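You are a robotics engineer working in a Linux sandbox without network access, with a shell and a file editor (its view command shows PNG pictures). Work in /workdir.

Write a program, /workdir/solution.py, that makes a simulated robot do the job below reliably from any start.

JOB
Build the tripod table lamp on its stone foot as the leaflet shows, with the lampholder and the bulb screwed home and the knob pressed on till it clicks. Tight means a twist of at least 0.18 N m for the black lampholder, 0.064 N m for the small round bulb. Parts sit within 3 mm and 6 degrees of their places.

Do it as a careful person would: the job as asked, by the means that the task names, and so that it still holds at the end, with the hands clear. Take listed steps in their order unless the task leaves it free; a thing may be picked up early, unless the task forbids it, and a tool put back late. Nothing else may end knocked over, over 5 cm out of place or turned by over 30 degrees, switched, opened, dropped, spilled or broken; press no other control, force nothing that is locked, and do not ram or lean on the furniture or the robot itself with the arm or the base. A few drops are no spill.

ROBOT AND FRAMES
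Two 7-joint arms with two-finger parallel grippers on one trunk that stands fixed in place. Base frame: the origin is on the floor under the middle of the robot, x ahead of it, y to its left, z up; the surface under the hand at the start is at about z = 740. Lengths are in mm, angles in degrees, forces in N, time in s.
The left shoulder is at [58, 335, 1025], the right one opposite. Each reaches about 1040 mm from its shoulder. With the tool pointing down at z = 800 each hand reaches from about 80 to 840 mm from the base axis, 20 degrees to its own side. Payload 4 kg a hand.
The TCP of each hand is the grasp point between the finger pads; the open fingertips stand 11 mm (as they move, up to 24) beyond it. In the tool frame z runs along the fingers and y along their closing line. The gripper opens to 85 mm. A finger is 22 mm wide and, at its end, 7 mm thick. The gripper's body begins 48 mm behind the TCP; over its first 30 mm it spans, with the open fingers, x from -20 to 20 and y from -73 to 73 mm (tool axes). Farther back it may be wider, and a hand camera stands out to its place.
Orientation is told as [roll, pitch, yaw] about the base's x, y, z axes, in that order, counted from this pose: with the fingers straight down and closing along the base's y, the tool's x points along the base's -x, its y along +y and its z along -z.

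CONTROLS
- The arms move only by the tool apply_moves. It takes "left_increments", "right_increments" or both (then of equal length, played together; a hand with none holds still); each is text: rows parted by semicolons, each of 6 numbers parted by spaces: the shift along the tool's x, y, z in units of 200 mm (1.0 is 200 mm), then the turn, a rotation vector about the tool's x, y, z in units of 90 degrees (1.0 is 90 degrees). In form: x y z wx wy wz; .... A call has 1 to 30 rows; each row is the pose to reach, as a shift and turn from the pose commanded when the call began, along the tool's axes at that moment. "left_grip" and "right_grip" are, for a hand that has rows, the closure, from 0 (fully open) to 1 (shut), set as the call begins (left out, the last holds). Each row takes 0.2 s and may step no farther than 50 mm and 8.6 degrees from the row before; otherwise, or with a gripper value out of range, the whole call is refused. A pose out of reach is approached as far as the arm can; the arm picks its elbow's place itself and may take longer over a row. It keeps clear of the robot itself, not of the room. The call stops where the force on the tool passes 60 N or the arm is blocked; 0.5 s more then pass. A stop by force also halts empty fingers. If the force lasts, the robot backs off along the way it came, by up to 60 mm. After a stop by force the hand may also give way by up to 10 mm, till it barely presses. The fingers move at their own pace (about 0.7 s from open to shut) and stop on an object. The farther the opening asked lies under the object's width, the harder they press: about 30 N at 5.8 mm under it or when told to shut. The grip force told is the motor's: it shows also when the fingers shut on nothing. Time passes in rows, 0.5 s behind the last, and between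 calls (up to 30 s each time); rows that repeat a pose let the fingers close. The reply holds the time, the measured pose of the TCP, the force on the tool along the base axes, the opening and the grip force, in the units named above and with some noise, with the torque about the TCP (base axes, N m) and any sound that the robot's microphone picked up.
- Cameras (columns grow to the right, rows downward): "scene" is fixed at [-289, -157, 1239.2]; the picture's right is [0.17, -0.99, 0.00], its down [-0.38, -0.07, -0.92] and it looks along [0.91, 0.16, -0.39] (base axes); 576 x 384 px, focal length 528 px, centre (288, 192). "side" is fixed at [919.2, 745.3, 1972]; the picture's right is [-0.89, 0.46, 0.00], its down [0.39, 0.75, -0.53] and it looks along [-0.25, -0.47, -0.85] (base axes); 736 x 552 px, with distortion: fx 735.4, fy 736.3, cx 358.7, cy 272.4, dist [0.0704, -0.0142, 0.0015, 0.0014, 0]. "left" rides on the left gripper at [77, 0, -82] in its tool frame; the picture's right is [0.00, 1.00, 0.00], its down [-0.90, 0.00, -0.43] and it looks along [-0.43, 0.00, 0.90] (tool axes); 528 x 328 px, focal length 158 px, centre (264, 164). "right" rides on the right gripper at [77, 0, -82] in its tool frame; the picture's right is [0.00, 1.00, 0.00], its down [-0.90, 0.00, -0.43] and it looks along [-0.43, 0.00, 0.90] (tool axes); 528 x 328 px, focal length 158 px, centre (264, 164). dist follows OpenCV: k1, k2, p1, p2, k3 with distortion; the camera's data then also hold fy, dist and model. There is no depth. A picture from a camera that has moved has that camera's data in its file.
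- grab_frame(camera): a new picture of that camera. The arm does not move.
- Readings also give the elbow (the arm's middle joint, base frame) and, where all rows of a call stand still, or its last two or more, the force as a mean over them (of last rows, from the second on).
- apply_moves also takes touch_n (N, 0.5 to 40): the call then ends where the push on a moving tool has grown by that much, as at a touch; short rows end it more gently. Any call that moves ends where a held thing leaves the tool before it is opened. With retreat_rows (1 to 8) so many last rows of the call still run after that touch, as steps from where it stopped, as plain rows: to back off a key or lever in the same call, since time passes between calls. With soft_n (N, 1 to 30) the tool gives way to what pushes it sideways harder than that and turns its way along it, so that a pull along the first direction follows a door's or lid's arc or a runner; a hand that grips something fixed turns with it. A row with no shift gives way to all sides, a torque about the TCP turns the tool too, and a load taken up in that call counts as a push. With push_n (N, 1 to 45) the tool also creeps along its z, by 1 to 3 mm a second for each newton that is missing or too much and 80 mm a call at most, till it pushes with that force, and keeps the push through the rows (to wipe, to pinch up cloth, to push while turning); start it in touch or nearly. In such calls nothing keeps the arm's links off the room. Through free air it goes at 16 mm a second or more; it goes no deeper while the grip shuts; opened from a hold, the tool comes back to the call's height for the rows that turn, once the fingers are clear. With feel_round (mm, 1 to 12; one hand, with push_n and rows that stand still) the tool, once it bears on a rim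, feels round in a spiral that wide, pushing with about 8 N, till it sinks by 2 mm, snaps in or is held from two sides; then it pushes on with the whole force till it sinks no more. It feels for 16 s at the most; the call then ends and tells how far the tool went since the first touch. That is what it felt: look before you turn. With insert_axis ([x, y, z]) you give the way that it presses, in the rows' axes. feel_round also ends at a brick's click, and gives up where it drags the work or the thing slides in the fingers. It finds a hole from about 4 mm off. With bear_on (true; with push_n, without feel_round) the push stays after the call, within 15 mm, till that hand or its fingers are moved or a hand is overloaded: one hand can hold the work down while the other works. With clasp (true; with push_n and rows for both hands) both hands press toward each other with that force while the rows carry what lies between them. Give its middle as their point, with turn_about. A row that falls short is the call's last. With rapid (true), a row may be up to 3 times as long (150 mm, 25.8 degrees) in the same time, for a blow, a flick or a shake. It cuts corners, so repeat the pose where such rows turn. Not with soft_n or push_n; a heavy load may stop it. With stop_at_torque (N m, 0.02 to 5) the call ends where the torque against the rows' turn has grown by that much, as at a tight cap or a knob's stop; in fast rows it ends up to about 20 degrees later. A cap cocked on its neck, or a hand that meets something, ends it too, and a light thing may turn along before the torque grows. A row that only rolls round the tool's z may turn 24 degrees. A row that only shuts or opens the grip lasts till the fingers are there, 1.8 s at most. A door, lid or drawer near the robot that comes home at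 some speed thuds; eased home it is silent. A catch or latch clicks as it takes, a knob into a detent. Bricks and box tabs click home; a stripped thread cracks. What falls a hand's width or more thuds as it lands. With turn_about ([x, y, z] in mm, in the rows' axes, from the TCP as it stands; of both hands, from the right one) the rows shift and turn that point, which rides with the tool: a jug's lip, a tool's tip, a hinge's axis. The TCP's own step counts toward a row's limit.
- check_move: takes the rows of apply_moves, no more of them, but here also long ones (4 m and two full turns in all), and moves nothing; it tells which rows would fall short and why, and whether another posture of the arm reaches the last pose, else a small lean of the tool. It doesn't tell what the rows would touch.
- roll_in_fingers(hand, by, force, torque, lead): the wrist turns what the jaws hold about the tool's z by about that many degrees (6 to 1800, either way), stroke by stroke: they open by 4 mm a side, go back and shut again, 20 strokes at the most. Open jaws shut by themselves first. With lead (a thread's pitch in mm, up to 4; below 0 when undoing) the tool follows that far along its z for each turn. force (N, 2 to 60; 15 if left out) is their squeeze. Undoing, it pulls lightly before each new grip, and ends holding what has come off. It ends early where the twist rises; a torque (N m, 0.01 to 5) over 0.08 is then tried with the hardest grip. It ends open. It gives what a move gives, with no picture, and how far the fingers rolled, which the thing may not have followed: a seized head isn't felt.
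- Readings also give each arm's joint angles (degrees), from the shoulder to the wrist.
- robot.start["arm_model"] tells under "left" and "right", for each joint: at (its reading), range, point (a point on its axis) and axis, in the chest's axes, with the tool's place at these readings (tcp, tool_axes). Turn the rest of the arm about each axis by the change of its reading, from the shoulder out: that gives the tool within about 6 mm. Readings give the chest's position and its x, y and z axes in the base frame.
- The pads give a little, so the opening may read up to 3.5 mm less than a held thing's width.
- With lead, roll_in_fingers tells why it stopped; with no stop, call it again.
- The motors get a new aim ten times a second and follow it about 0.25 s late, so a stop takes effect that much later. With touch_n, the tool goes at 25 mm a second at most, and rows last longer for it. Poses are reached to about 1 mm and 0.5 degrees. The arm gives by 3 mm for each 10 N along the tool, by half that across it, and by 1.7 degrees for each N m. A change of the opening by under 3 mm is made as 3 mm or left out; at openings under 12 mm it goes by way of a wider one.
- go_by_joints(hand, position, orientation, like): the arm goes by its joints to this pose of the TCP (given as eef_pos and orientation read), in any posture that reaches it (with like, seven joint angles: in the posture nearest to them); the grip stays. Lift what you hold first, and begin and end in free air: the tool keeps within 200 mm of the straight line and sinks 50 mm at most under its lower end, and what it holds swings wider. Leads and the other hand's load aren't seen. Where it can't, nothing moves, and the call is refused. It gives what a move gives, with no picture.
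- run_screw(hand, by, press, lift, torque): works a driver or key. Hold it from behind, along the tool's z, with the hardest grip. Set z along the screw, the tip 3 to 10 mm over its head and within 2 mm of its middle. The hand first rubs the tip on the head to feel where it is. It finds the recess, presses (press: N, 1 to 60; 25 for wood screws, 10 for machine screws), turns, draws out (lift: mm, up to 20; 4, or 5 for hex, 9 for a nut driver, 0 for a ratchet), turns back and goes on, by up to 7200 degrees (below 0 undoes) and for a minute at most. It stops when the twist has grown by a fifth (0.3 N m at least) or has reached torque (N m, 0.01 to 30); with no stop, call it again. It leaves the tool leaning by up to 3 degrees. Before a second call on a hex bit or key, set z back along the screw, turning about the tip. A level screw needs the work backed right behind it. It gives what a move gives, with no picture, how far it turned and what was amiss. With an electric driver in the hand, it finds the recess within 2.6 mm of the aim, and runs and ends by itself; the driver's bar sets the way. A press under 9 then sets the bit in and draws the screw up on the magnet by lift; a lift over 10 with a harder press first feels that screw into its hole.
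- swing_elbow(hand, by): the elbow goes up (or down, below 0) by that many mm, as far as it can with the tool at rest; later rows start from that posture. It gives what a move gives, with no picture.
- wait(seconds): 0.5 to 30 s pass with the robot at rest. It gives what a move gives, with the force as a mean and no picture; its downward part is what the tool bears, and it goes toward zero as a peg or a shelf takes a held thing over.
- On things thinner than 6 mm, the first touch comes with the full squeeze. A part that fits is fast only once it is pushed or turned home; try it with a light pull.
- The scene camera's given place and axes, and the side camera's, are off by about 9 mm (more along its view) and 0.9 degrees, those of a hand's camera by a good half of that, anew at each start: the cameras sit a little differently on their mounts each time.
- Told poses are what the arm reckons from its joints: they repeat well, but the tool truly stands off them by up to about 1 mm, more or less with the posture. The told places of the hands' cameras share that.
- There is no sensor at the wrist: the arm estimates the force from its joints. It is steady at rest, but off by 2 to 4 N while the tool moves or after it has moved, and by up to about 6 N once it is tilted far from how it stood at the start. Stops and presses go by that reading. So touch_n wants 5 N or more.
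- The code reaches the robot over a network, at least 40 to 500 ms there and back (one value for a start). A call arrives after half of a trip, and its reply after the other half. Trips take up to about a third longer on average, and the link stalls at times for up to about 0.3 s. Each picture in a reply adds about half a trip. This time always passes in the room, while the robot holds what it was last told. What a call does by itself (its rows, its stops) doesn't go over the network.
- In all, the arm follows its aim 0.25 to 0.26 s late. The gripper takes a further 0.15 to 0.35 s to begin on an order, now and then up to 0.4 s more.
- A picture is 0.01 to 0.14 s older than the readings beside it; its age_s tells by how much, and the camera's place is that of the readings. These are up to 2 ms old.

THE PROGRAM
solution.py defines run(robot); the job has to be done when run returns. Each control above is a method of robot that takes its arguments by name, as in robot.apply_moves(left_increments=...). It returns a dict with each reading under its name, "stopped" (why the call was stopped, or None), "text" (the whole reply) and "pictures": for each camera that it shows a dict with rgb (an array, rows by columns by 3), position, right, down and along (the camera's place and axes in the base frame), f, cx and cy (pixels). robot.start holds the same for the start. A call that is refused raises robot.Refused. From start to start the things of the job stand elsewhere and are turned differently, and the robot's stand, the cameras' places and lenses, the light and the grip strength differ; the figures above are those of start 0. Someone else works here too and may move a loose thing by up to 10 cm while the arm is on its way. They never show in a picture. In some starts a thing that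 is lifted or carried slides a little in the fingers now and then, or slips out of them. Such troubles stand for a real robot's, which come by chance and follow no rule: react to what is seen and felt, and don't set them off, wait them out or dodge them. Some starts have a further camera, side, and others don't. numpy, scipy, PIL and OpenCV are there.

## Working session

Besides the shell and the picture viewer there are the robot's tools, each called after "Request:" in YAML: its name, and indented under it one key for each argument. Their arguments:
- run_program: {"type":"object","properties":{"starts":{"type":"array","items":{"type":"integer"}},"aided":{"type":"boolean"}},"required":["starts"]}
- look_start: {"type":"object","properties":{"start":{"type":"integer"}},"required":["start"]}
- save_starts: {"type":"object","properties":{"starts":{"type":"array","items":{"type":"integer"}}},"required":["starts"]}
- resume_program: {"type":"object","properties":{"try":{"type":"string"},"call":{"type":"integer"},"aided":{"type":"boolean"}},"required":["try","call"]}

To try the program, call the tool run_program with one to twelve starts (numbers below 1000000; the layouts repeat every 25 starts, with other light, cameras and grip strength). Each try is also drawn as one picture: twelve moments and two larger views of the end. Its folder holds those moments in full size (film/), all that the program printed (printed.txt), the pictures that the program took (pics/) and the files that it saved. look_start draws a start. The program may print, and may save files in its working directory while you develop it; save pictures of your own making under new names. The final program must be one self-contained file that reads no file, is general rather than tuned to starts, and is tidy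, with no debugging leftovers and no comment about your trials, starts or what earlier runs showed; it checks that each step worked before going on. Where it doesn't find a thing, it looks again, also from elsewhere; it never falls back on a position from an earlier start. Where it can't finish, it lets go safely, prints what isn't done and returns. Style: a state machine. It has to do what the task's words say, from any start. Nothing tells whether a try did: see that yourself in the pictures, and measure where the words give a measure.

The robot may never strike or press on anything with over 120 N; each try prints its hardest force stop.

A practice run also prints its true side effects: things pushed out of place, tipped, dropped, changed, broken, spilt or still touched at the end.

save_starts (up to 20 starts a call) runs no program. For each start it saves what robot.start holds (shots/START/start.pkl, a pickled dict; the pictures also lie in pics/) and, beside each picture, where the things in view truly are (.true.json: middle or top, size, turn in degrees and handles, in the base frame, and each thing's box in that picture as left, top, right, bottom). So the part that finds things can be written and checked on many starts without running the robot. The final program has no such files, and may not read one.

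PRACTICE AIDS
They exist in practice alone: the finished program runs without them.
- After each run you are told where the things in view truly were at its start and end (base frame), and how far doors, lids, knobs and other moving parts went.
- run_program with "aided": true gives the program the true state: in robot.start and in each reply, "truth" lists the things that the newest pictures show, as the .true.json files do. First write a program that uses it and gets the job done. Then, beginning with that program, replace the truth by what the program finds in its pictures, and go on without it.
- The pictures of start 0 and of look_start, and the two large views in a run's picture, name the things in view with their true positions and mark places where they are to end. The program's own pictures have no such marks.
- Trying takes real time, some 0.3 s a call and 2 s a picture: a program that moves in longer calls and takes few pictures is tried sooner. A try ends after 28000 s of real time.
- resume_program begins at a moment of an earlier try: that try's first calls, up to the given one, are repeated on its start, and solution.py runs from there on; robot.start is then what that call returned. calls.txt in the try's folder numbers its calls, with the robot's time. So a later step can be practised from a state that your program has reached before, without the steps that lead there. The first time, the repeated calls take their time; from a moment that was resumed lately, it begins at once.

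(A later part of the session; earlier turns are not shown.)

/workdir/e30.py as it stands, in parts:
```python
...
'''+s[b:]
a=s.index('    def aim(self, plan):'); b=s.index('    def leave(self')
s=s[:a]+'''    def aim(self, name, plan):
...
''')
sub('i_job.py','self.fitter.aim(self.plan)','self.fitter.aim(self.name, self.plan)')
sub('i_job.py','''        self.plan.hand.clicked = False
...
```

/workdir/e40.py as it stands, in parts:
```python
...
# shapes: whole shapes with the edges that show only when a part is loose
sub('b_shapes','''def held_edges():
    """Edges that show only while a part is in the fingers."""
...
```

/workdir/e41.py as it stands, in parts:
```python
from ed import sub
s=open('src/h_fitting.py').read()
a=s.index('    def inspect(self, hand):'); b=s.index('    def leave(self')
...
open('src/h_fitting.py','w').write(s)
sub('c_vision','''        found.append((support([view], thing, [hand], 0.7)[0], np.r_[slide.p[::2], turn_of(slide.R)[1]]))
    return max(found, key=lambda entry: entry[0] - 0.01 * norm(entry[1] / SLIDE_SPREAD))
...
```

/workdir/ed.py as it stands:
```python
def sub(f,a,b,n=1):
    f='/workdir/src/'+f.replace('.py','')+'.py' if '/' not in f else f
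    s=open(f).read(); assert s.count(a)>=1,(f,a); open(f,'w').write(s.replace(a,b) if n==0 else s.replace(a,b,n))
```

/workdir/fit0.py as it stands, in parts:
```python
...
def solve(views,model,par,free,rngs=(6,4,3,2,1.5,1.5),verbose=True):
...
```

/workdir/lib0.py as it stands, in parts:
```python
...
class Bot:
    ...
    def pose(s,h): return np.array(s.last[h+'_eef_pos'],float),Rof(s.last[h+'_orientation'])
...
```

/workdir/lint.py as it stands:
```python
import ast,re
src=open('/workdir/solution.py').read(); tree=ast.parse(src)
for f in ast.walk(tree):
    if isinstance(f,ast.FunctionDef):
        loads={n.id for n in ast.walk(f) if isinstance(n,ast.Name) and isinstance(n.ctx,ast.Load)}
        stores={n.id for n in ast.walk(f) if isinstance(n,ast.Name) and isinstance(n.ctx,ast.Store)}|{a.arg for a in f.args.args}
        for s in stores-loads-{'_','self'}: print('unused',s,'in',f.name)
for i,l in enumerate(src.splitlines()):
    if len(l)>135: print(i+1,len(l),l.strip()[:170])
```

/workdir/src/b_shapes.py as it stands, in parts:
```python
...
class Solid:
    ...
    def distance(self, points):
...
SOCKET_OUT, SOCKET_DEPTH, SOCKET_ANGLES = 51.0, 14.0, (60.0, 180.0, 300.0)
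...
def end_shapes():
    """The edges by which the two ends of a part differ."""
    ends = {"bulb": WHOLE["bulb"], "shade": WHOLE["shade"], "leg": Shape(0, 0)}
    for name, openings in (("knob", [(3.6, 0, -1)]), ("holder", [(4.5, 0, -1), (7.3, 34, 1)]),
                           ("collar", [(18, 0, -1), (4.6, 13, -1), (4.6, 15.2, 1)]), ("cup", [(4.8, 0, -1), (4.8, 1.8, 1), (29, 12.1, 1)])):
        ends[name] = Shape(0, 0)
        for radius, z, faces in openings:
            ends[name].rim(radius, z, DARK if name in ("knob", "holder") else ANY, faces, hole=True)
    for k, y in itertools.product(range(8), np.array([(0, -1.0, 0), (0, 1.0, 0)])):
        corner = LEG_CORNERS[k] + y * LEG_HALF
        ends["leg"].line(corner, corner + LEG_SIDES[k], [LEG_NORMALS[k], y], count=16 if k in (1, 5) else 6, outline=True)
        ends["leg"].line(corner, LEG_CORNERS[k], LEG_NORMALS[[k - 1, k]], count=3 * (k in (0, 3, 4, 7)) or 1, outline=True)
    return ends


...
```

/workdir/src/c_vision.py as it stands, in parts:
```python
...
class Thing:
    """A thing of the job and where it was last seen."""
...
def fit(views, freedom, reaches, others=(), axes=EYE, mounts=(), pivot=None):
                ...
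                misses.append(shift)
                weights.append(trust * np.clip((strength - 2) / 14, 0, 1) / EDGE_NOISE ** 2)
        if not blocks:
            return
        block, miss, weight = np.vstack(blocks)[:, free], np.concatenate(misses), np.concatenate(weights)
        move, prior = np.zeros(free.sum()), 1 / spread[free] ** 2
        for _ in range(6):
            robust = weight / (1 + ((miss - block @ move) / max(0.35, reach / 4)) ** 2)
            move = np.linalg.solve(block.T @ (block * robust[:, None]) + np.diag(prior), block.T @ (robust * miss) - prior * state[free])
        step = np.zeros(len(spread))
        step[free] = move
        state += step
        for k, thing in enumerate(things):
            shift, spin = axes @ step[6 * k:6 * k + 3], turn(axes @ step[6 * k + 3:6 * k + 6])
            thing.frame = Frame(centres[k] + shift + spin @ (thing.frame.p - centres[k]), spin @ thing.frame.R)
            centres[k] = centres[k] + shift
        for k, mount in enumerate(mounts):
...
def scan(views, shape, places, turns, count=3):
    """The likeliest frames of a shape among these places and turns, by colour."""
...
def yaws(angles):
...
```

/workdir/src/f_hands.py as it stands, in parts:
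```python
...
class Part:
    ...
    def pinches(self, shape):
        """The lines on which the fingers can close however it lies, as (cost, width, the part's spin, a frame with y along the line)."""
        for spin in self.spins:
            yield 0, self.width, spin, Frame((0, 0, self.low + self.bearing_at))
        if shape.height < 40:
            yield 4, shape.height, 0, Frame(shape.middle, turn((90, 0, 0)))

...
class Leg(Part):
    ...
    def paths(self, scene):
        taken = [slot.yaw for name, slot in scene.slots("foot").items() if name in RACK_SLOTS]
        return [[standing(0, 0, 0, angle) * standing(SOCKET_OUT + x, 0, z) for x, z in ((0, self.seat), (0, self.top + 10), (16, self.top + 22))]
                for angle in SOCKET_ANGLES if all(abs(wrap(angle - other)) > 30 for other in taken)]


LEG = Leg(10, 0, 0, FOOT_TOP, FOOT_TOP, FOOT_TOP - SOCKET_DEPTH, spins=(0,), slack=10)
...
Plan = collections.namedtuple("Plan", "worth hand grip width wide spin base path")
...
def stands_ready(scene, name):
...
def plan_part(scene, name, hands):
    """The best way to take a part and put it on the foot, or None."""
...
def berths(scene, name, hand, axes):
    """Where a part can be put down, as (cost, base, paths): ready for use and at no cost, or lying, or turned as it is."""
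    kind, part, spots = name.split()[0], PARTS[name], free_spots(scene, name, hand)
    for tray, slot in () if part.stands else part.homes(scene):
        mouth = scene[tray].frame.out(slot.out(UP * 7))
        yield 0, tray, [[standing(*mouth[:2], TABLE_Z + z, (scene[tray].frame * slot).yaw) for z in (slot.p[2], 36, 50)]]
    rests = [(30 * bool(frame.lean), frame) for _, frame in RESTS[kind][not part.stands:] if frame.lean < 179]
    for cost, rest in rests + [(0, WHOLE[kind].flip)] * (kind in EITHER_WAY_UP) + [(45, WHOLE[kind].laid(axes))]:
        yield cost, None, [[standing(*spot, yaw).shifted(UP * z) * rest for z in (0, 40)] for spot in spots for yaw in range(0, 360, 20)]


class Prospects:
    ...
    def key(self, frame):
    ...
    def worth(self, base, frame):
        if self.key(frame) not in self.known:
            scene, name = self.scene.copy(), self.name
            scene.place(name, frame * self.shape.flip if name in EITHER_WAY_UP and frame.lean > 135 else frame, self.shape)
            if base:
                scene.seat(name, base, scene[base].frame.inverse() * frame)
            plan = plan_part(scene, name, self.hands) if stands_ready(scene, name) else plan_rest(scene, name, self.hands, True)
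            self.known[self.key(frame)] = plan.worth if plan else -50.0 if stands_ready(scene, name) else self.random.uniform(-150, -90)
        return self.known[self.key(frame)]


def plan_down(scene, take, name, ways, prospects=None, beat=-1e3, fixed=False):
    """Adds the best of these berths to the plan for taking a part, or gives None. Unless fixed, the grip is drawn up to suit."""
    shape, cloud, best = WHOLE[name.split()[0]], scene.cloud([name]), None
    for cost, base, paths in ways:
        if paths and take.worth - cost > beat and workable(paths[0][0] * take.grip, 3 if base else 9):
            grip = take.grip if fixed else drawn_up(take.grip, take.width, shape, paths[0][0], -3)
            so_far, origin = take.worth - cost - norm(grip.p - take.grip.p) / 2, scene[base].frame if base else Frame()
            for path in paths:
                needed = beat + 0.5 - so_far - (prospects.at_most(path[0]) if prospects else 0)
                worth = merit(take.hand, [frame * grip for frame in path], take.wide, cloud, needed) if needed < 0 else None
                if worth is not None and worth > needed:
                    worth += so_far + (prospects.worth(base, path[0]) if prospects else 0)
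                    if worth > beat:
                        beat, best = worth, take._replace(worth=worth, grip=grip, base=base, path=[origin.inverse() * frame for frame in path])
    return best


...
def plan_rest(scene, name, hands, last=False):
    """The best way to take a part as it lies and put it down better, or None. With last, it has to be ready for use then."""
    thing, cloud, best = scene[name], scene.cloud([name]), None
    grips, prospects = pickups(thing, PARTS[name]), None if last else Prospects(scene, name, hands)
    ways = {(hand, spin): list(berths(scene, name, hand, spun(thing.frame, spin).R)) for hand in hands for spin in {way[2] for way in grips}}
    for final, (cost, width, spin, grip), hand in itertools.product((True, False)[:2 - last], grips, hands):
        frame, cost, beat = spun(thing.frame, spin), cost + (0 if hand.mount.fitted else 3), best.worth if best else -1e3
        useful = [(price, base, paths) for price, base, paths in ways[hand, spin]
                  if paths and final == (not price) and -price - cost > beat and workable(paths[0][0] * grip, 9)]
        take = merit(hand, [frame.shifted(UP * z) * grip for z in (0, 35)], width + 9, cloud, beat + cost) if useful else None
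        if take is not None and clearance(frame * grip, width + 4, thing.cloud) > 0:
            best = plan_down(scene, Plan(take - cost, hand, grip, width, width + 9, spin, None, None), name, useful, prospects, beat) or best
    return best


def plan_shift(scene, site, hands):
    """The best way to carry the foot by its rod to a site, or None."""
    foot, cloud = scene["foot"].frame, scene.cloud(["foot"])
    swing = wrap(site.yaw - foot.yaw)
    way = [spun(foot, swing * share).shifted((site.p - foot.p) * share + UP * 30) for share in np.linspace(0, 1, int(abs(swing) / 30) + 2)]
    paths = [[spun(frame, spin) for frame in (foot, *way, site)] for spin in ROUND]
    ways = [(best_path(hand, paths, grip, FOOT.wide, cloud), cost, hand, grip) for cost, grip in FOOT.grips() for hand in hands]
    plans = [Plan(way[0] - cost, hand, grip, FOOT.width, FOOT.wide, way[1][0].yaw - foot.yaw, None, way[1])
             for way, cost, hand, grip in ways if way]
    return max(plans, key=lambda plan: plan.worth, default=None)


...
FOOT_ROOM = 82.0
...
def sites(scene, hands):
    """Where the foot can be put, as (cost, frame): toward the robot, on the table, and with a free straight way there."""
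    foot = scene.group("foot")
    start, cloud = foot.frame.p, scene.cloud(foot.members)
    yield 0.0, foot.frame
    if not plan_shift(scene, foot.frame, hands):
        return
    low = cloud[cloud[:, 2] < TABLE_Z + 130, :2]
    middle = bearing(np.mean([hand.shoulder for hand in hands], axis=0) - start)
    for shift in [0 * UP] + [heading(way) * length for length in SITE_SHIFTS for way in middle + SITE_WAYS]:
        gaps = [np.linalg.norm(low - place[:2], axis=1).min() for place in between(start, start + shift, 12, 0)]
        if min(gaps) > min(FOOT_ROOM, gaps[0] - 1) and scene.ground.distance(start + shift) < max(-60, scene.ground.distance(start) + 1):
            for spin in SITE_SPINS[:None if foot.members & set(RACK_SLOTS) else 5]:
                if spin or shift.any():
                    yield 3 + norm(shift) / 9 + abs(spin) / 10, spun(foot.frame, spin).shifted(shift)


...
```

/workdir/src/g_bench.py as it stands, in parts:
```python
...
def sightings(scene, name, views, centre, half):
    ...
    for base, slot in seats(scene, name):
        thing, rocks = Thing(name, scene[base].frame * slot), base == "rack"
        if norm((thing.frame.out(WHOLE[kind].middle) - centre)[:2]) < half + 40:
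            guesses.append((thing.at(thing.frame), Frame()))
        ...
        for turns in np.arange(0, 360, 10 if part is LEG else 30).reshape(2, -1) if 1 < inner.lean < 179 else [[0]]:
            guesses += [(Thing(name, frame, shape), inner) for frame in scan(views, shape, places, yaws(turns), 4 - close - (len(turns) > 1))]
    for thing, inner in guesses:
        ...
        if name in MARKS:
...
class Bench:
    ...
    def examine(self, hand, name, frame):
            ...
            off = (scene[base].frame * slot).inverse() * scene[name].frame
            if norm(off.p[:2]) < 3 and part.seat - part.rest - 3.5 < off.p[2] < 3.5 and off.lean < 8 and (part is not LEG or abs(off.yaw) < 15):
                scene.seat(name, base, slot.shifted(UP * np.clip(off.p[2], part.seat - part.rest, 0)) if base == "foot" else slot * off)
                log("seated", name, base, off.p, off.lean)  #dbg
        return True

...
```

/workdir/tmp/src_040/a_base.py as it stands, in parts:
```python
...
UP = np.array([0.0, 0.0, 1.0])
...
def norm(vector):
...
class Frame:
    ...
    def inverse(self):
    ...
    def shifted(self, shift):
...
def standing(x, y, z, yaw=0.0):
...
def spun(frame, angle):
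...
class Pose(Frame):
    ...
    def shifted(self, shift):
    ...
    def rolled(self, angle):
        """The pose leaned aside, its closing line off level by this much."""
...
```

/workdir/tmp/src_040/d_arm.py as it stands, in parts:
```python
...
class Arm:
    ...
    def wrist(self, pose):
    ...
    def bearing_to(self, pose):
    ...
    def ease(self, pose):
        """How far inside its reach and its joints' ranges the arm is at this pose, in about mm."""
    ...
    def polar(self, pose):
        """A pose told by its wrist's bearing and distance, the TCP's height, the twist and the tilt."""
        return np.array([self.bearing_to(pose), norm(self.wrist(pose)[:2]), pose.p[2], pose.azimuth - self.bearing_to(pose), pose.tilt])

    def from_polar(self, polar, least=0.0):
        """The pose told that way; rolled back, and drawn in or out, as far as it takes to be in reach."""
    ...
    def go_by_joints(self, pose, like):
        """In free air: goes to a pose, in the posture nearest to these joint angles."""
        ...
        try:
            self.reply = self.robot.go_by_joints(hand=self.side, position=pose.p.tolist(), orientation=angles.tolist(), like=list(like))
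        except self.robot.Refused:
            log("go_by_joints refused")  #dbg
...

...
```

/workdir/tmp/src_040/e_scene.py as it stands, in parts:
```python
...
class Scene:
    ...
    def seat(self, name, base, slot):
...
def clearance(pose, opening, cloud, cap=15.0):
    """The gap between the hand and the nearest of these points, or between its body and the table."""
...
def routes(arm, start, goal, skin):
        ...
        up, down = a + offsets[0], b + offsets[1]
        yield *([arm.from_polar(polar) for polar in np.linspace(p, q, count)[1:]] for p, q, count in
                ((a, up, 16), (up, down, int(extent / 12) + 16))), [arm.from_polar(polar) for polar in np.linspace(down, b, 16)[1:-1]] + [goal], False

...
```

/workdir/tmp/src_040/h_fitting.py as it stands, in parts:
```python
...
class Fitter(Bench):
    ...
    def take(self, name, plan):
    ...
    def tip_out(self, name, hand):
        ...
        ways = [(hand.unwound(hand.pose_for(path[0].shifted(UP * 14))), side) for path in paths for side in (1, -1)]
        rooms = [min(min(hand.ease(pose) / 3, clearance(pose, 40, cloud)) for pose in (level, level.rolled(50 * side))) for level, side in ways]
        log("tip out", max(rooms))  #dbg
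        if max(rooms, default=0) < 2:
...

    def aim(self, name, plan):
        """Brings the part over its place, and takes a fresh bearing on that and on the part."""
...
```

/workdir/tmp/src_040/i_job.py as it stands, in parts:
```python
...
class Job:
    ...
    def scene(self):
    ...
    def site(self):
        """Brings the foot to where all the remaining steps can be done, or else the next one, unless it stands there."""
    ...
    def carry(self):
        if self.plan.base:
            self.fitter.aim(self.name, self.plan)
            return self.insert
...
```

```bash
cd /workdir && python3 - <<'E'
from ed import sub
sub('b_shapes','''                           ("collar", [(18, 0, -1), (4.6, 13, -1), (4.6, 15.2, 1)]), ("cup", [(4.8, 0, -1), (4.8, 1.8, 1), (29, 12.1, 1)])):''',
'''                           ("collar", [(18, 0, -1), (4.6, 13, -1), (4.6, 15.2, 1)]),
                           ("cup", [(4.8, 0, -1), (4.8, 1.8, 1), (29, 12.1, 1)])):''')
sub('c_vision','''            move = np.linalg.solve(block.T @ (block * robust[:, None]) + np.diag(prior), block.T @ (robust * miss) - prior * state[free])''',
'''            stiffness = block.T @ (block * robust[:, None]) + np.diag(prior)
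            move = np.linalg.solve(stiffness, block.T @ (robust * miss) - prior * state[free])''')
sub('d_arm','''        return np.array([self.bearing_to(pose), norm(self.wrist(pose)[:2]), pose.p[2], pose.azimuth - self.bearing_to(pose), pose.tilt])''',
'''        way = self.bearing_to(pose)
        return np.array([way, norm(self.wrist(pose)[:2]), pose.p[2], pose.azimuth - way, pose.tilt])''')
sub('d_arm','''            self.reply = self.robot.go_by_joints(hand=self.side, position=pose.p.tolist(), orientation=angles.tolist(), like=list(like))''',
'''            self.reply = self.robot.go_by_joints(hand=self.side, position=pose.p.tolist(), orientation=angles.tolist(),
                                                 like=list(like))''')
sub('e_scene','''        yield *([arm.from_polar(polar) for polar in np.linspace(p, q, count)[1:]] for p, q, count in
                ((a, up, 16), (up, down, int(extent / 12) + 16))), [arm.from_polar(polar) for polar in np.linspace(down, b, 16)[1:-1]] + [goal], False''',
'''        rise, crossing, descent = ([arm.from_polar(polar) for polar in np.linspace(p, q, count)[1:]]
                                   for p, q, count in ((a, up, 16), (up, down, int(extent / 12) + 16), (down, b, 16)))
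        yield rise, crossing, descent[:-1] + [goal], False''')
sub('f_hands','''"""The lines on which the fingers can close however it lies, as (cost, width, the part's spin, a frame with y along the line)."""''',
'''"""The lines on which the fingers can close however it lies, as (cost, width, its spin, a frame with y along the line)."""''')
sub('f_hands','''        return [[standing(0, 0, 0, angle) * standing(SOCKET_OUT + x, 0, z) for x, z in ((0, self.seat), (0, self.top + 10), (16, self.top + 22))]
''','''        way = ((0, self.seat), (0, self.top + 10), (16, self.top + 22))
        return [[standing(0, 0, 0, angle) * standing(SOCKET_OUT + x, 0, z) for x, z in way]
''')
sub('f_hands','''        yield cost, None, [[standing(*spot, yaw).shifted(UP * z) * rest for z in (0, 40)] for spot in spots for yaw in range(0, 360, 20)]''',
'''        yield cost, None, [[standing(*spot, yaw).shifted(UP * z) * rest for z in (0, 40)]
                           for spot in spots for yaw in range(0, 360, 20)]''')
sub('f_hands','''            plan = plan_part(scene, name, self.hands) if stands_ready(scene, name) else plan_rest(scene, name, self.hands, True)
            self.known[self.key(frame)] = plan.worth if plan else -50.0 if stands_ready(scene, name) else self.random.uniform(-150, -90)''',
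'''            ready = stands_ready(scene, name)
            plan = plan_part(scene, name, self.hands) if ready else plan_rest(scene, name, self.hands, True)
            self.known[self.key(frame)] = plan.worth if plan else -50.0 if ready else self.random.uniform(-150, -90)''')
sub('f_hands','''                        beat, best = worth, take._replace(worth=worth, grip=grip, base=base, path=[origin.inverse() * frame for frame in path])''',
'''                        on_base = [origin.inverse() * frame for frame in path]
                        beat, best = worth, take._replace(worth=worth, grip=grip, base=base, path=on_base)''')
sub('f_hands','''    ways = {(hand, spin): list(berths(scene, name, hand, spun(thing.frame, spin).R)) for hand in hands for spin in {way[2] for way in grips}}''',
'''    ways = {(hand, spin): list(berths(scene, name, hand, spun(thing.frame, spin).R))
            for hand in hands for spin in {way[2] for way in grips}}''')
sub('f_hands','''            best = plan_down(scene, Plan(take - cost, hand, grip, width, width + 9, spin, None, None), name, useful, prospects, beat) or best''',
'''            taking = Plan(take - cost, hand, grip, width, width + 9, spin, None, None)
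            best = plan_down(scene, taking, name, useful, prospects, beat) or best''')
sub('f_hands','''    way = [spun(foot, swing * share).shifted((site.p - foot.p) * share + UP * 30) for share in np.linspace(0, 1, int(abs(swing) / 30) + 2)]''',
'''    shares = np.linspace(0, 1, int(abs(swing) / 30) + 2)
    way = [spun(foot, swing * share).shifted((site.p - foot.p) * share + UP * 30) for share in shares]''')
sub('f_hands','''        if min(gaps) > min(FOOT_ROOM, gaps[0] - 1) and scene.ground.distance(start + shift) < max(-60, scene.ground.distance(start) + 1):''',
'''        on_table = scene.ground.distance(start + shift) < max(-60, scene.ground.distance(start) + 1)
        if on_table and min(gaps) > min(FOOT_ROOM, gaps[0] - 1):''')
sub('g_bench','''            guesses += [(Thing(name, frame, shape), inner) for frame in scan(views, shape, places, yaws(turns), 4 - close - (len(turns) > 1))]''',
'''            frames = scan(views, shape, places, yaws(turns), 4 - close - (len(turns) > 1))
            guesses += [(Thing(name, frame, shape), inner) for frame in frames]''')
sub('g_bench','''            if norm(off.p[:2]) < 3 and part.seat - part.rest - 3.5 < off.p[2] < 3.5 and off.lean < 8 and (part is not LEG or abs(off.yaw) < 15):
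                scene.seat(name, base, slot.shifted(UP * np.clip(off.p[2], part.seat - part.rest, 0)) if base == "foot" else slot * off)''',
'''            sunk, square = np.clip(off.p[2], part.seat - part.rest, 0), off.lean < 8 and (part is not LEG or abs(off.yaw) < 15)
            if square and norm(off.p[:2]) < 3 and abs(off.p[2] - sunk) < 3.5:
                scene.seat(name, base, slot.shifted(UP * sunk) if base == "foot" else slot * off)''')
sub('h_fitting','''        rooms = [min(min(hand.ease(pose) / 3, clearance(pose, 40, cloud)) for pose in (level, level.rolled(50 * side))) for level, side in ways]''',
'''        rooms = [min(min(hand.ease(pose) / 3, clearance(pose, 40, cloud)) for pose in (level, level.rolled(50 * side)))
                 for level, side in ways]''')
sub('h_fitting','def aim(self, name, plan):','def aim(self, plan):')
sub('i_job','self.fitter.aim(self.name, self.plan)','self.fitter.aim(self.plan)')
E
grep -n "\.aim(" *.py | grep -v solution | head; python3 build.py final && python3 lint.py; python3 build.py; cp -r src tmp/src_041
```

```text
e30.py:139:sub('i_job.py','self.fitter.aim(self.plan)','self.fitter.aim(self.name, self.plan)')
2534 lines
unused scene in paths
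unused scene in homes
unused scene in paths
unused scene in homes
unused shape in pinches
2654 lines
```

Request:
run_program:
  starts: [250,251,253,254,257,259,260,264,265,267,271,274]

```text
start 250: the program ran to its end; ended at 1610 s after 703 calls; force stops 0; side effects: none; picture: runs/041_start250/film.png
truly, at the start (base frame, mm): stone lamp foot middle [647.0, -27.0, 825.0], turned 134.0 degrees; oak lamp leg middle [672.0, 154.0, 804.0], turned -130.0 degrees; oak lamp leg middle [704.0, 127.0, 804.0], turned -130.0 degrees; oak lamp leg middle [736.0, 100.0, 804.0], turned -130.0 degrees; brass leg collar middle [569.0, 122.0, 748.0], turned -51.0 degrees; walnut bead middle [405.0, -7.0, 766.0], turned -134.0 degrees; brass neck sleeve middle [364.0, -50.0, 766.0], turned -134.0 degrees; brass lamp cup middle [772.0, 346.0, 746.0], turned -39.0 degrees; cream cover sleeve middle [451.0, -51.0, 774.0], turned -134.0 degrees; opal diffuser tube middle [671.0, 270.0, 786.0], turned -114.0 degrees; navy lampshade middle [548.0, -312.0, 787.0], turned 121.0 degrees; black lampholder middle [410.0, -94.0, 775.0], turned -134.0 degrees; small round bulb middle [368.0, -138.0, 779.0], turned -134.0 degrees; black dimmer knob middle [322.0, -93.0, 766.0], turned -134.0 degrees; leg rack middle [702.0, 125.0, 751.0], turned -130.0 degrees; lamp fittings board middle [387.0, -72.0, 753.0], turned -134.0 degrees
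truly, at the end (base frame, mm): stone lamp foot middle [617.0, -25.0, 825.0], turned 72.0 degrees; oak lamp leg middle [589.0, -15.0, 805.0], turned 162.0 degrees; oak lamp leg middle [624.0, -54.0, 805.0], turned -78.0 degrees; oak lamp leg middle [640.0, -4.0, 805.0], turned 42.0 degrees; brass leg collar middle [617.0, -24.0, 857.0], turned -101.0 degrees; walnut bead middle [617.0, -24.0, 873.0], turned -64.0 degrees; brass neck sleeve middle [617.0, -24.0, 889.0], turned -67.0 degrees; brass lamp cup middle [617.0, -24.0, 904.0], turned -47.0 degrees; cream cover sleeve middle [617.0, -24.0, 916.0], turned -63.0 degrees; opal diffuser tube middle [617.0, -24.0, 946.0], turned -102.0 degrees; navy lampshade middle [617.0, -24.0, 949.0], turned 73.0 degrees; black lampholder middle [617.0, -25.0, 917.0], turned 84.0 degrees; small round bulb middle [617.0, -25.0, 950.0], turned -145.0 degrees; black dimmer knob middle [662.0, -39.0, 771.0], turned -168.0 degrees
The lamp is built.

start 251: the program ran to its end; ended at 1605 s after 724 calls; force stops 0; side effects: none; picture: runs/041_start251/film.png
truly, at the start (base frame, mm): stone lamp foot middle [727.0, -220.0, 825.0], turned -123.0 degrees; oak lamp leg middle [649.0, 18.0, 804.0], turned -142.0 degrees; oak lamp leg middle [675.0, -15.0, 804.0], turned -142.0 degrees; oak lamp leg middle [701.0, -48.0, 804.0], turned -142.0 degrees; brass leg collar middle [800.0, 80.0, 748.0], turned -91.0 degrees; walnut bead middle [407.0, -138.0, 766.0], turned -129.0 degrees; brass neck sleeve middle [369.0, -184.0, 766.0], turned -129.0 degrees; brass lamp cup middle [598.0, -82.0, 746.0], turned 47.0 degrees; cream cover sleeve middle [457.0, -178.0, 774.0], turned -129.0 degrees; opal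 diffuser tube middle [703.0, 136.0, 786.0], turned -127.0 degrees; navy lampshade middle [546.0, -372.0, 787.0], turned -120.0 degrees; black lampholder middle [419.0, -225.0, 775.0], turned -129.0 degrees; small round bulb middle [381.0, -271.0, 779.0], turned -129.0 degrees; black dimmer knob middle [331.0, -231.0, 766.0], turned -129.0 degrees; leg rack middle [673.0, -17.0, 751.0], turned -142.0 degrees; lamp fittings board middle [394.0, -204.0, 753.0], turned -129.0 degrees
truly, at the end (base frame, mm): stone lamp foot middle [628.0, -233.0, 825.0], turned -150.0 degrees; oak lamp leg middle [643.0, -259.0, 805.0], turned -60.0 degrees; oak lamp leg middle [597.0, -233.0, 805.0], turned 180.0 degrees; oak lamp leg middle [643.0, -206.0, 805.0], turned 60.0 degrees; brass leg collar middle [628.0, -232.0, 857.0], turned -45.0 degrees; walnut bead middle [628.0, -232.0, 873.0], turned -46.0 degrees; brass neck sleeve middle [627.0, -232.0, 889.0], turned -64.0 degrees; brass lamp cup middle [627.0, -233.0, 904.0], turned 49.0 degrees; cream cover sleeve middle [628.0, -233.0, 916.0], turned 149.0 degrees; opal diffuser tube middle [627.0, -232.0, 946.0], turned -142.0 degrees; navy lampshade middle [626.0, -233.0, 949.0], turned -151.0 degrees; black lampholder middle [628.0, -233.0, 917.0], turned 77.0 degrees; small round bulb middle [628.0, -233.0, 950.0], turned -130.0 degrees; black dimmer knob middle [605.0, -192.0, 771.0], turned 118.0 degrees
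The lamp is built.

start 253: the program ran to its end; ended at 1328 s after 597 calls; force stops 0; side effects: none; picture: runs/041_start253/film.png
truly, at the start (base frame, mm): stone lamp foot middle [451.0, 387.0, 825.0], turned -169.0 degrees; oak lamp leg middle [388.0, 536.0, 804.0], turned -72.0 degrees; oak lamp leg middle [428.0, 549.0, 804.0], turned -72.0 degrees; oak lamp leg middle [468.0, 562.0, 804.0], turned -72.0 degrees; brass leg collar middle [287.0, 366.0, 748.0], turned 141.0 degrees; walnut bead middle [255.0, 262.0, 766.0], turned -98.0 degrees; brass neck sleeve middle [246.0, 203.0, 766.0], turned -98.0 degrees; brass lamp cup middle [251.0, 568.0, 746.0], turned -142.0 degrees; cream cover sleeve middle [319.0, 253.0, 774.0], turned -98.0 degrees; opal diffuser tube middle [492.0, 667.0, 786.0], turned -20.0 degrees; navy lampshade middle [481.0, 200.0, 787.0], turned -102.0 degrees; black lampholder middle [310.0, 193.0, 775.0], turned -98.0 degrees; small round bulb middle [301.0, 134.0, 779.0], turned -98.0 degrees; black dimmer knob middle [238.0, 144.0, 766.0], turned -98.0 degrees; leg rack middle [429.0, 546.0, 751.0], turned -72.0 degrees; lamp fittings board middle [278.0, 198.0, 753.0], turned -98.0 degrees
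truly, at the end (base frame, mm): stone lamp foot middle [450.0, 388.0, 825.0], turned -170.0 degrees; oak lamp leg middle [473.0, 408.0, 805.0], turned 40.0 degrees; oak lamp leg middle [455.0, 358.0, 805.0], turned -80.0 degrees; oak lamp leg middle [421.0, 398.0, 805.0], turned 160.0 degrees; brass leg collar middle [449.0, 388.0, 857.0], turned 153.0 degrees; walnut bead middle [451.0, 388.0, 873.0], turned -136.0 degrees; brass neck sleeve middle [450.0, 388.0, 889.0], turned -171.0 degrees; brass lamp cup middle [451.0, 389.0, 904.0], turned 85.0 degrees; cream cover sleeve middle [451.0, 389.0, 916.0], turned 25.0 degrees; opal diffuser tube middle [451.0, 388.0, 946.0], turned 5.0 degrees; navy lampshade middle [451.0, 387.0, 949.0], turned -169.0 degrees; black lampholder middle [450.0, 388.0, 917.0], turned -143.0 degrees; small round bulb middle [450.0, 388.0, 950.0], turned -56.0 degrees; black dimmer knob middle [442.0, 434.0, 771.0], turned 10.0 degrees; leg rack middle [429.0, 546.0, 751.0], turned -73.0 degrees
The lamp is built.

start 254: the program ran to its end; ended at 1502 s after 657 calls; force stops 0; side effects: none; picture: runs/041_start254/film.png
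truly, at the start (base frame, mm): stone lamp foot middle [658.0, -109.0, 825.0], turned -137.0 degrees; oak lamp leg middle [780.0, 76.0, 804.0], turned -159.0 degrees; oak lamp leg middle [795.0, 36.0, 804.0], turned -159.0 degrees; oak lamp leg middle [810.0, -3.0, 804.0], turned -159.0 degrees; brass leg collar middle [578.0, -31.0, 748.0], turned -43.0 degrees; walnut bead middle [474.0, -159.0, 766.0], turned -155.0 degrees; brass neck sleeve middle [419.0, -184.0, 766.0], turned -155.0 degrees; brass lamp cup middle [615.0, 66.0, 746.0], turned -16.0 degrees; cream cover sleeve middle [501.0, -217.0, 774.0], turned -155.0 degrees; opal diffuser tube middle [742.0, -222.0, 786.0], turned -172.0 degrees; navy lampshade middle [659.0, -388.0, 787.0], turned -49.0 degrees; black lampholder middle [447.0, -242.0, 775.0], turned -155.0 degrees; small round bulb middle [392.0, -268.0, 779.0], turned -155.0 degrees; black dimmer knob middle [365.0, -210.0, 766.0], turned -155.0 degrees; lamp fittings board middle [433.0, -213.0, 753.0], turned -155.0 degrees
truly, at the end (base frame, mm): stone lamp foot middle [635.0, -129.0, 825.0], turned -138.0 degrees; oak lamp leg middle [606.0, -136.0, 805.0], turned -168.0 degrees; oak lamp leg middle [645.0, -101.0, 805.0], turned 72.0 degrees; oak lamp leg middle [656.0, -152.0, 805.0], turned -48.0 degrees; brass leg collar middle [635.0, -130.0, 857.0], turned -3.0 degrees; walnut bead middle [636.0, -130.0, 873.0], turned -85.0 degrees; brass neck sleeve middle [635.0, -130.0, 889.0], turned -102.0 degrees; brass lamp cup middle [636.0, -130.0, 904.0], turned -85.0 degrees; cream cover sleeve middle [635.0, -130.0, 916.0], turned -124.0 degrees; opal diffuser tube middle [635.0, -129.0, 946.0], turned -161.0 degrees;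 navy lampshade middle [635.0, -129.0, 949.0], turned -14.0 degrees; black lampholder middle [635.0, -129.0, 917.0], turned 73.0 degrees; small round bulb middle [635.0, -129.0, 950.0], turned -161.0 degrees; black dimmer knob middle [604.0, -94.0, 771.0], turned -78.0 degrees
The lamp is built.

start 257: the program ran to its end; ended at 2196 s after 1169 calls; force stops 0; side effects: none; picture: runs/041_start257/film.png
truly, at the start (base frame, mm): stone lamp foot middle [440.0, 386.0, 825.0], turned -87.0 degrees; oak lamp leg middle [244.0, 569.0, 804.0], turned -105.0 degrees; oak lamp leg middle [285.0, 558.0, 804.0], turned -105.0 degrees; oak lamp leg middle [325.0, 547.0, 804.0], turned -105.0 degrees; brass leg collar middle [498.0, 631.0, 748.0], turned 13.0 degrees; walnut bead middle [321.0, 232.0, 766.0], turned -119.0 degrees; brass neck sleeve middle [292.0, 179.0, 766.0], turned -119.0 degrees; brass lamp cup middle [267.0, 415.0, 746.0], turned 23.0 degrees; cream cover sleeve middle [377.0, 200.0, 774.0], turned -119.0 degrees; opal diffuser tube middle [561.0, 525.0, 786.0], turned 42.0 degrees; navy lampshade middle [515.0, 184.0, 787.0], turned 89.0 degrees; black lampholder middle [347.0, 148.0, 775.0], turned -119.0 degrees; small round bulb middle [318.0, 96.0, 779.0], turned -119.0 degrees; black dimmer knob middle [262.0, 127.0, 766.0], turned -119.0 degrees; lamp fittings board middle [320.0, 164.0, 753.0], turned -119.0 degrees; leg rack middle [284.0, 555.0, 751.0], turned -105.0 degrees
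truly, at the end (base frame, mm): stone lamp foot middle [438.0, 384.0, 825.0], turned -93.0 degrees; oak lamp leg middle [469.0, 382.0, 805.0], turned -3.0 degrees; oak lamp leg middle [424.0, 411.0, 805.0], turned 117.0 degrees; oak lamp leg middle [421.0, 359.0, 805.0], turned -123.0 degrees; brass leg collar middle [438.0, 384.0, 857.0], turned -23.0 degrees; walnut bead middle [438.0, 384.0, 873.0], turned 172.0 degrees; brass neck sleeve middle [437.0, 384.0, 889.0], turned -10.0 degrees; brass lamp cup middle [438.0, 383.0, 904.0], turned -20.0 degrees; cream cover sleeve middle [438.0, 384.0, 916.0], turned -170.0 degrees; opal diffuser tube middle [438.0, 384.0, 946.0], turned -22.0 degrees; navy lampshade middle [439.0, 385.0, 949.0], turned 20.0 degrees; black lampholder middle [438.0, 384.0, 917.0], turned 138.0 degrees; small round bulb middle [438.0, 384.0, 950.0], turned -85.0 degrees; black dimmer knob middle [391.0, 387.0, 771.0], turned -63.0 degrees; leg rack middle [276.0, 562.0, 751.0], turned -108.0 degrees
The lamp is built.

start 259: the program ran to its end; ended at 2028 s after 850 calls; force stops 0; side effects: none; picture: runs/041_start259/film.png
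truly, at the start (base frame, mm): stone lamp foot middle [641.0, -141.0, 825.0], turned 95.0 degrees; oak lamp leg middle [563.0, 107.0, 804.0], turned -157.0 degrees; oak lamp leg middle [579.0, 69.0, 804.0], turned -157.0 degrees; oak lamp leg middle [595.0, 30.0, 804.0], turned -157.0 degrees; brass leg collar middle [813.0, -47.0, 748.0], turned 53.0 degrees; walnut bead middle [350.0, -61.0, 766.0], turned -133.0 degrees; brass neck sleeve middle [309.0, -105.0, 766.0], turned -133.0 degrees; brass lamp cup middle [650.0, 247.0, 746.0], turned 12.0 degrees; cream cover sleeve middle [397.0, -104.0, 774.0], turned -133.0 degrees; opal diffuser tube middle [773.0, 69.0, 786.0], turned 82.0 degrees; navy lampshade middle [469.0, -283.0, 787.0], turned -24.0 degrees; black lampholder middle [356.0, -148.0, 775.0], turned -133.0 degrees; small round bulb middle [315.0, -192.0, 779.0], turned -133.0 degrees; black dimmer knob middle [268.0, -149.0, 766.0], turned -133.0 degrees; leg rack middle [577.0, 67.0, 751.0], turned -157.0 degrees; lamp fittings board middle [332.0, -127.0, 753.0], turned -133.0 degrees
truly, at the end (base frame, mm): stone lamp foot middle [640.0, -140.0, 825.0], turned 94.0 degrees; oak lamp leg middle [610.0, -142.0, 805.0], turned -176.0 degrees; oak lamp leg middle [657.0, -166.0, 805.0], turned -56.0 degrees; oak lamp leg middle [654.0, -113.0, 805.0], turned 64.0 degrees; brass leg collar middle [640.0, -141.0, 857.0], turned 65.0 degrees; walnut bead middle [640.0, -141.0, 873.0], turned -31.0 degrees; brass neck sleeve middle [640.0, -141.0, 889.0], turned -33.0 degrees; brass lamp cup middle [640.0, -141.0, 904.0], turned -5.0 degrees; cream cover sleeve middle [640.0, -141.0, 916.0], turned -57.0 degrees; opal diffuser tube middle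 [640.0, -141.0, 946.0], turned 71.0 degrees; navy lampshade middle [639.0, -141.0, 949.0], turned 98.0 degrees; black lampholder middle [640.0, -140.0, 917.0], turned 75.0 degrees; small round bulb middle [640.0, -140.0, 950.0], turned -155.0 degrees; black dimmer knob middle [687.0, -137.0, 771.0], turned 34.0 degrees
The lamp is built.

start 260: the program ran to its end; ended at 1409 s after 662 calls; force stops 0; side effects: none; picture: runs/041_start260/film.png
truly, at the start (base frame, mm): stone lamp foot middle [494.0, 356.0, 825.0], turned 103.0 degrees; oak lamp leg middle [274.0, 524.0, 804.0], turned -79.0 degrees; oak lamp leg middle [315.0, 532.0, 804.0], turned -79.0 degrees; oak lamp leg middle [356.0, 540.0, 804.0], turned -79.0 degrees; brass leg collar middle [509.0, 530.0, 748.0], turned -93.0 degrees; walnut bead middle [256.0, 289.0, 766.0], turned -81.0 degrees; brass neck sleeve middle [266.0, 230.0, 766.0], turned -81.0 degrees; brass lamp cup middle [383.0, 682.0, 746.0], turned 118.0 degrees; cream cover sleeve middle [319.0, 300.0, 774.0], turned -81.0 degrees; opal diffuser tube middle [275.0, 385.0, 786.0], turned 7.0 degrees; navy lampshade middle [466.0, 177.0, 787.0], turned -179.0 degrees; black lampholder middle [329.0, 241.0, 775.0], turned -81.0 degrees; small round bulb middle [339.0, 182.0, 779.0], turned -81.0 degrees; black dimmer knob middle [276.0, 171.0, 766.0], turned -81.0 degrees; lamp leaflet middle [714.0, 461.0, 873.0], turned -96.0 degrees; leg rack middle [315.0, 529.0, 751.0], turned -79.0 degrees
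truly, at the end (base frame, mm): stone lamp foot middle [494.0, 358.0, 825.0], turned 101.0 degrees; oak lamp leg middle [514.0, 335.0, 805.0], turned -49.0 degrees; oak lamp leg middle [504.0, 386.0, 805.0], turned 71.0 degrees; oak lamp leg middle [464.0, 352.0, 805.0], turned -169.0 degrees; brass leg collar middle [494.0, 358.0, 857.0], turned 7.0 degrees; walnut bead middle [494.0, 357.0, 873.0], turned 165.0 degrees; brass neck sleeve middle [494.0, 357.0, 889.0], turned 162.0 degrees; brass lamp cup middle [494.0, 357.0, 904.0], turned 31.0 degrees; cream cover sleeve middle [494.0, 358.0, 916.0], turned -169.0 degrees; opal diffuser tube middle [494.0, 357.0, 946.0], turned -103.0 degrees; navy lampshade middle [494.0, 357.0, 949.0], turned -139.0 degrees; black lampholder middle [494.0, 358.0, 917.0], turned -167.0 degrees; small round bulb middle [494.0, 358.0, 950.0], turned -68.0 degrees; black dimmer knob middle [540.0, 367.0, 771.0], turned 116.0 degrees; leg rack middle [315.0, 528.0, 751.0], turned -79.0 degrees
The lamp is built.

start 264: the program ran to its end; ended at 1573 s after 672 calls; force stops 0; side effects: none; picture: runs/041_start264/film.png
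truly, at the start (base frame, mm): stone lamp foot middle [492.0, 483.0, 825.0], turned 176.0 degrees; oak lamp leg middle [255.0, 521.0, 804.0], turned -108.0 degrees; oak lamp leg middle [295.0, 509.0, 804.0], turned -108.0 degrees; oak lamp leg middle [335.0, 496.0, 804.0], turned -108.0 degrees; brass leg collar middle [262.0, 367.0, 748.0], turned -5.0 degrees; walnut bead middle [271.0, 259.0, 766.0], turned -86.0 degrees; brass neck sleeve middle [275.0, 199.0, 766.0], turned -86.0 degrees; brass lamp cup middle [284.0, 625.0, 746.0], turned -121.0 degrees; cream cover sleeve middle [335.0, 264.0, 774.0], turned -86.0 degrees; opal diffuser tube middle [501.0, 648.0, 786.0], turned 1.0 degrees; navy lampshade middle [532.0, 171.0, 787.0], turned -102.0 degrees; black lampholder middle [339.0, 204.0, 775.0], turned -86.0 degrees; small round bulb middle [343.0, 144.0, 779.0], turned -86.0 degrees; black dimmer knob middle [279.0, 140.0, 766.0], turned -86.0 degrees; lamp fittings board middle [307.0, 202.0, 753.0], turned -86.0 degrees; leg rack middle [294.0, 506.0, 751.0], turned -108.0 degrees
truly, at the end (base frame, mm): stone lamp foot middle [439.0, 429.0, 825.0], turned 178.0 degrees; oak lamp leg middle [466.0, 444.0, 805.0], turned 28.0 degrees; oak lamp leg middle [438.0, 399.0, 805.0], turned -92.0 degrees; oak lamp leg middle [413.0, 446.0, 805.0], turned 148.0 degrees; brass leg collar middle [439.0, 430.0, 857.0], turned -63.0 degrees; walnut bead middle [439.0, 429.0, 873.0], turned -177.0 degrees; brass neck sleeve middle [439.0, 430.0, 889.0], turned 52.0 degrees; brass lamp cup middle [438.0, 430.0, 904.0], turned -84.0 degrees; cream cover sleeve middle [438.0, 429.0, 916.0], turned 27.0 degrees; opal diffuser tube middle [439.0, 430.0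, 946.0], turned -76.0 degrees; navy lampshade middle [439.0, 430.0, 949.0], turned -62.0 degrees; black lampholder middle [439.0, 429.0, 917.0], turned -144.0 degrees; small round bulb middle [439.0, 429.0, 950.0], turned -38.0 degrees; black dimmer knob middle [441.0, 476.0, 771.0], turned -151.0 degrees; leg rack middle [293.0, 505.0, 751.0], turned -108.0 degrees
The lamp is built.

start 265: the program ran to its end; ended at 1522 s after 666 calls; force stops 0; side effects: none; picture: runs/041_start265/film.png
truly, at the start (base frame, mm): stone lamp foot middle [750.0, -76.0, 825.0], turned -138.0 degrees; oak lamp leg middle [655.0, 169.0, 804.0], turned -135.0 degrees; oak lamp leg middle [684.0, 140.0, 804.0], turned -135.0 degrees; oak lamp leg middle [714.0, 110.0, 804.0], turned -135.0 degrees; brass leg collar middle [880.0, -22.0, 748.0], turned -53.0 degrees; walnut bead middle [448.0, 13.0, 766.0], turned -122.0 degrees; brass neck sleeve middle [416.0, -37.0, 766.0], turned -122.0 degrees; brass lamp cup middle [781.0, 230.0, 746.0], turned -26.0 degrees; cream cover sleeve middle [502.0, -21.0, 774.0], turned -122.0 degrees; opal diffuser tube middle [593.0, 43.0, 786.0], turned -58.0 degrees; navy lampshade middle [555.0, -231.0, 787.0], turned 31.0 degrees; black lampholder middle [470.0, -72.0, 775.0], turned -122.0 degrees; small round bulb middle [438.0, -122.0, 779.0], turned -122.0 degrees; black dimmer knob middle [384.0, -88.0, 766.0], turned -122.0 degrees; lamp fittings board middle [443.0, -55.0, 753.0], turned -122.0 degrees; leg rack middle [682.0, 138.0, 751.0], turned -135.0 degrees
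truly, at the end (base frame, mm): stone lamp foot middle [630.0, -63.0, 825.0], turned -142.0 degrees; oak lamp leg middle [600.0, -67.0, 805.0], turned -172.0 degrees; oak lamp leg middle [642.0, -35.0, 805.0], turned 68.0 degrees; oak lamp leg middle [649.0, -87.0, 805.0], turned -52.0 degrees; brass leg collar middle [630.0, -63.0, 857.0], turned -2.0 degrees; walnut bead middle [630.0, -64.0, 873.0], turned -25.0 degrees; brass neck sleeve middle [631.0, -63.0, 889.0], turned -26.0 degrees; brass lamp cup middle [630.0, -63.0, 904.0], turned -53.0 degrees; cream cover sleeve middle [631.0, -63.0, 916.0], turned 157.0 degrees; opal diffuser tube middle [630.0, -62.0, 946.0], turned -35.0 degrees; navy lampshade middle [630.0, -62.0, 949.0], turned -23.0 degrees; black lampholder middle [630.0, -63.0, 917.0], turned 98.0 degrees; small round bulb middle [630.0, -63.0, 950.0], turned -136.0 degrees; black dimmer knob middle [601.0, -26.0, 771.0], turned 173.0 degrees
The lamp is built.

start 267: the program ran to its end; ended at 1494 s after 628 calls; force stops 0; side effects: none; picture: runs/041_start267/film.png
truly, at the start (base frame, mm): stone lamp foot middle [665.0, -24.0, 825.0], turned 165.0 degrees; oak lamp leg middle [739.0, 196.0, 804.0], turned -145.0 degrees; oak lamp leg middle [763.0, 162.0, 804.0], turned -145.0 degrees; oak lamp leg middle [788.0, 128.0, 804.0], turned -145.0 degrees; brass leg collar middle [689.0, 280.0, 748.0], turned 134.0 degrees; walnut bead middle [471.0, 110.0, 766.0], turned -139.0 degrees; brass neck sleeve middle [425.0, 71.0, 766.0], turned -139.0 degrees; brass lamp cup middle [964.0, 153.0, 746.0], turned 141.0 degrees; cream cover sleeve middle [512.0, 62.0, 774.0], turned -139.0 degrees; opal diffuser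 tube middle [573.0, 210.0, 786.0], turned -98.0 degrees; navy lampshade middle [565.0, -234.0, 787.0], turned 4.0 degrees; black lampholder middle [467.0, 22.0, 775.0], turned -139.0 degrees; small round bulb middle [421.0, -17.0, 779.0], turned -139.0 degrees; black dimmer knob middle [380.0, 32.0, 766.0], turned -139.0 degrees; lamp fittings board middle [446.0, 47.0, 753.0], turned -139.0 degrees; leg rack middle [761.0, 160.0, 751.0], turned -145.0 degrees
truly, at the end (base frame, mm): stone lamp foot middle [553.0, -70.0, 825.0], turned -172.0 degrees; oak lamp leg middle [525.0, -58.0, 805.0], turned 158.0 degrees; oak lamp leg middle [577.0, -51.0, 805.0], turned 38.0 degrees; oak lamp leg middle [558.0, -100.0, 805.0], turned -82.0 degrees; brass leg collar middle [554.0, -70.0, 857.0], turned 155.0 degrees; walnut bead middle [554.0, -70.0, 873.0], turned -161.0 degrees; brass neck sleeve middle [554.0, -70.0, 889.0], turned -164.0 degrees; brass lamp cup middle [554.0, -70.0, 904.0], turned 51.0 degrees; cream cover sleeve middle [553.0, -69.0, 916.0], turned -82.0 degrees; opal diffuser tube middle [554.0, -69.0, 946.0], turned -123.0 degrees; navy lampshade middle [554.0, -69.0, 949.0], turned -54.0 degrees; black lampholder middle [553.0, -70.0, 917.0], turned 59.0 degrees; small round bulb middle [553.0, -70.0, 950.0], turned -159.0 degrees; black dimmer knob middle [547.0, -23.0, 771.0], turned 97.0 degrees
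The lamp is built.

start 271: the program ran to its end; ended at 1371 s after 625 calls; force stops 0; side effects: none; picture: runs/041_start271/film.png
truly, at the start (base frame, mm): stone lamp foot middle [424.0, 340.0, 825.0], turned -9.0 degrees; oak lamp leg middle [303.0, 489.0, 804.0], turned -92.0 degrees; oak lamp leg middle [345.0, 488.0, 804.0], turned -92.0 degrees; oak lamp leg middle [387.0, 487.0, 804.0], turned -92.0 degrees; brass leg collar middle [278.0, 355.0, 748.0], turned -176.0 degrees; walnut bead middle [280.0, 162.0, 766.0], turned -92.0 degrees; brass neck sleeve middle [278.0, 102.0, 766.0], turned -92.0 degrees; brass lamp cup middle [331.0, 634.0, 746.0], turned -12.0 degrees; cream cover sleeve middle [344.0, 160.0, 774.0], turned -92.0 degrees; opal diffuser tube middle [472.0, 575.0, 786.0], turned -44.0 degrees; navy lampshade middle [638.0, 108.0, 787.0], turned -101.0 degrees; black lampholder middle [342.0, 100.0, 775.0], turned -92.0 degrees; small round bulb middle [341.0, 40.0, 779.0], turned -92.0 degrees; black dimmer knob middle [277.0, 42.0, 766.0], turned -92.0 degrees; lamp fittings board middle [310.0, 101.0, 753.0], turned -92.0 degrees; leg rack middle [345.0, 485.0, 751.0], turned -92.0 degrees
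truly, at the end (base frame, mm): stone lamp foot middle [423.0, 341.0, 825.0], turned -9.0 degrees; oak lamp leg middle [447.0, 322.0, 805.0], turned -39.0 degrees; oak lamp leg middle [428.0, 371.0, 805.0], turned 81.0 degrees; oak lamp leg middle [395.0, 330.0, 805.0], turned -159.0 degrees; brass leg collar middle [423.0, 341.0, 857.0], turned 141.0 degrees; walnut bead middle [423.0, 341.0, 873.0], turned -154.0 degrees; brass neck sleeve middle [424.0, 341.0, 889.0], turned 47.0 degrees; brass lamp cup middle [424.0, 341.0, 904.0], turned -146.0 degrees; cream cover sleeve middle [423.0, 341.0, 916.0], turned 36.0 degrees; opal diffuser tube middle [424.0, 340.0, 946.0], turned -7.0 degrees; navy lampshade middle [424.0, 340.0, 949.0], turned -9.0 degrees; black lampholder middle [423.0, 341.0, 917.0], turned -162.0 degrees; small round bulb middle [423.0, 341.0, 950.0], turned -43.0 degrees; black dimmer knob middle [416.0, 294.0, 771.0], turned -114.0 degrees; leg rack middle [344.0, 485.0, 751.0], turned -92.0 degrees
The lamp is built.

start 274: the program ran to its end; ended at 2252 s after 975 calls; force stops 0; side effects: none; picture: runs/041_start274/film.png
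truly, at the start (base frame, mm): stone lamp foot middle [632.0, -235.0, 825.0], turned 48.0 degrees; oak lamp leg middle [606.0, 68.0, 804.0], turned -137.0 degrees; oak lamp leg middle [635.0, 37.0, 804.0], turned -137.0 degrees; oak lamp leg middle [664.0, 6.0, 804.0], turned -137.0 degrees; brass leg collar middle [560.0, -89.0, 748.0], turned -9.0 degrees; walnut bead middle [468.0, -133.0, 766.0], turned -137.0 degrees; brass neck sleeve middle [424.0, -174.0, 766.0], turned -137.0 degrees; brass lamp cup middle [751.0, -29.0, 746.0], turned 4.0 degrees; cream cover sleeve middle [512.0, -180.0, 774.0], turned -137.0 degrees; opal diffuser tube middle [835.0, 120.0, 786.0], turned -88.0 degrees; navy lampshade middle [647.0, -498.0, 787.0], turned 17.0 degrees; black lampholder middle [468.0, -221.0, 775.0], turned -137.0 degrees; small round bulb middle [424.0, -262.0, 779.0], turned -137.0 degrees; black dimmer knob middle [381.0, -215.0, 766.0], turned -137.0 degrees; lamp fittings board middle [446.0, -197.0, 753.0], turned -137.0 degrees; leg rack middle [633.0, 35.0, 751.0], turned -137.0 degrees
truly, at the end (base frame, mm): stone lamp foot middle [632.0, -235.0, 825.0], turned 102.0 degrees; oak lamp leg middle [602.0, -241.0, 805.0], turned -168.0 degrees; oak lamp leg middle [642.0, -206.0, 805.0], turned 72.0 degrees; oak lamp leg middle [652.0, -258.0, 805.0], turned -48.0 degrees; brass leg collar middle [632.0, -235.0, 857.0], turned -135.0 degrees; walnut bead middle [632.0, -235.0, 873.0], turned -67.0 degrees; brass neck sleeve middle [632.0, -235.0, 889.0], turned -69.0 degrees; brass lamp cup middle [632.0, -234.0, 904.0], turned 28.0 degrees; cream cover sleeve middle [632.0, -234.0, 916.0], turned -79.0 degrees; opal diffuser tube middle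 [632.0, -235.0, 946.0], turned -121.0 degrees; navy lampshade middle [631.0, -235.0, 949.0], turned 102.0 degrees; black lampholder middle [632.0, -235.0, 917.0], turned 89.0 degrees; small round bulb middle [632.0, -235.0, 950.0], turned -141.0 degrees; black dimmer knob middle [678.0, -226.0, 771.0], turned 11.0 degrees
The lamp is built.
```

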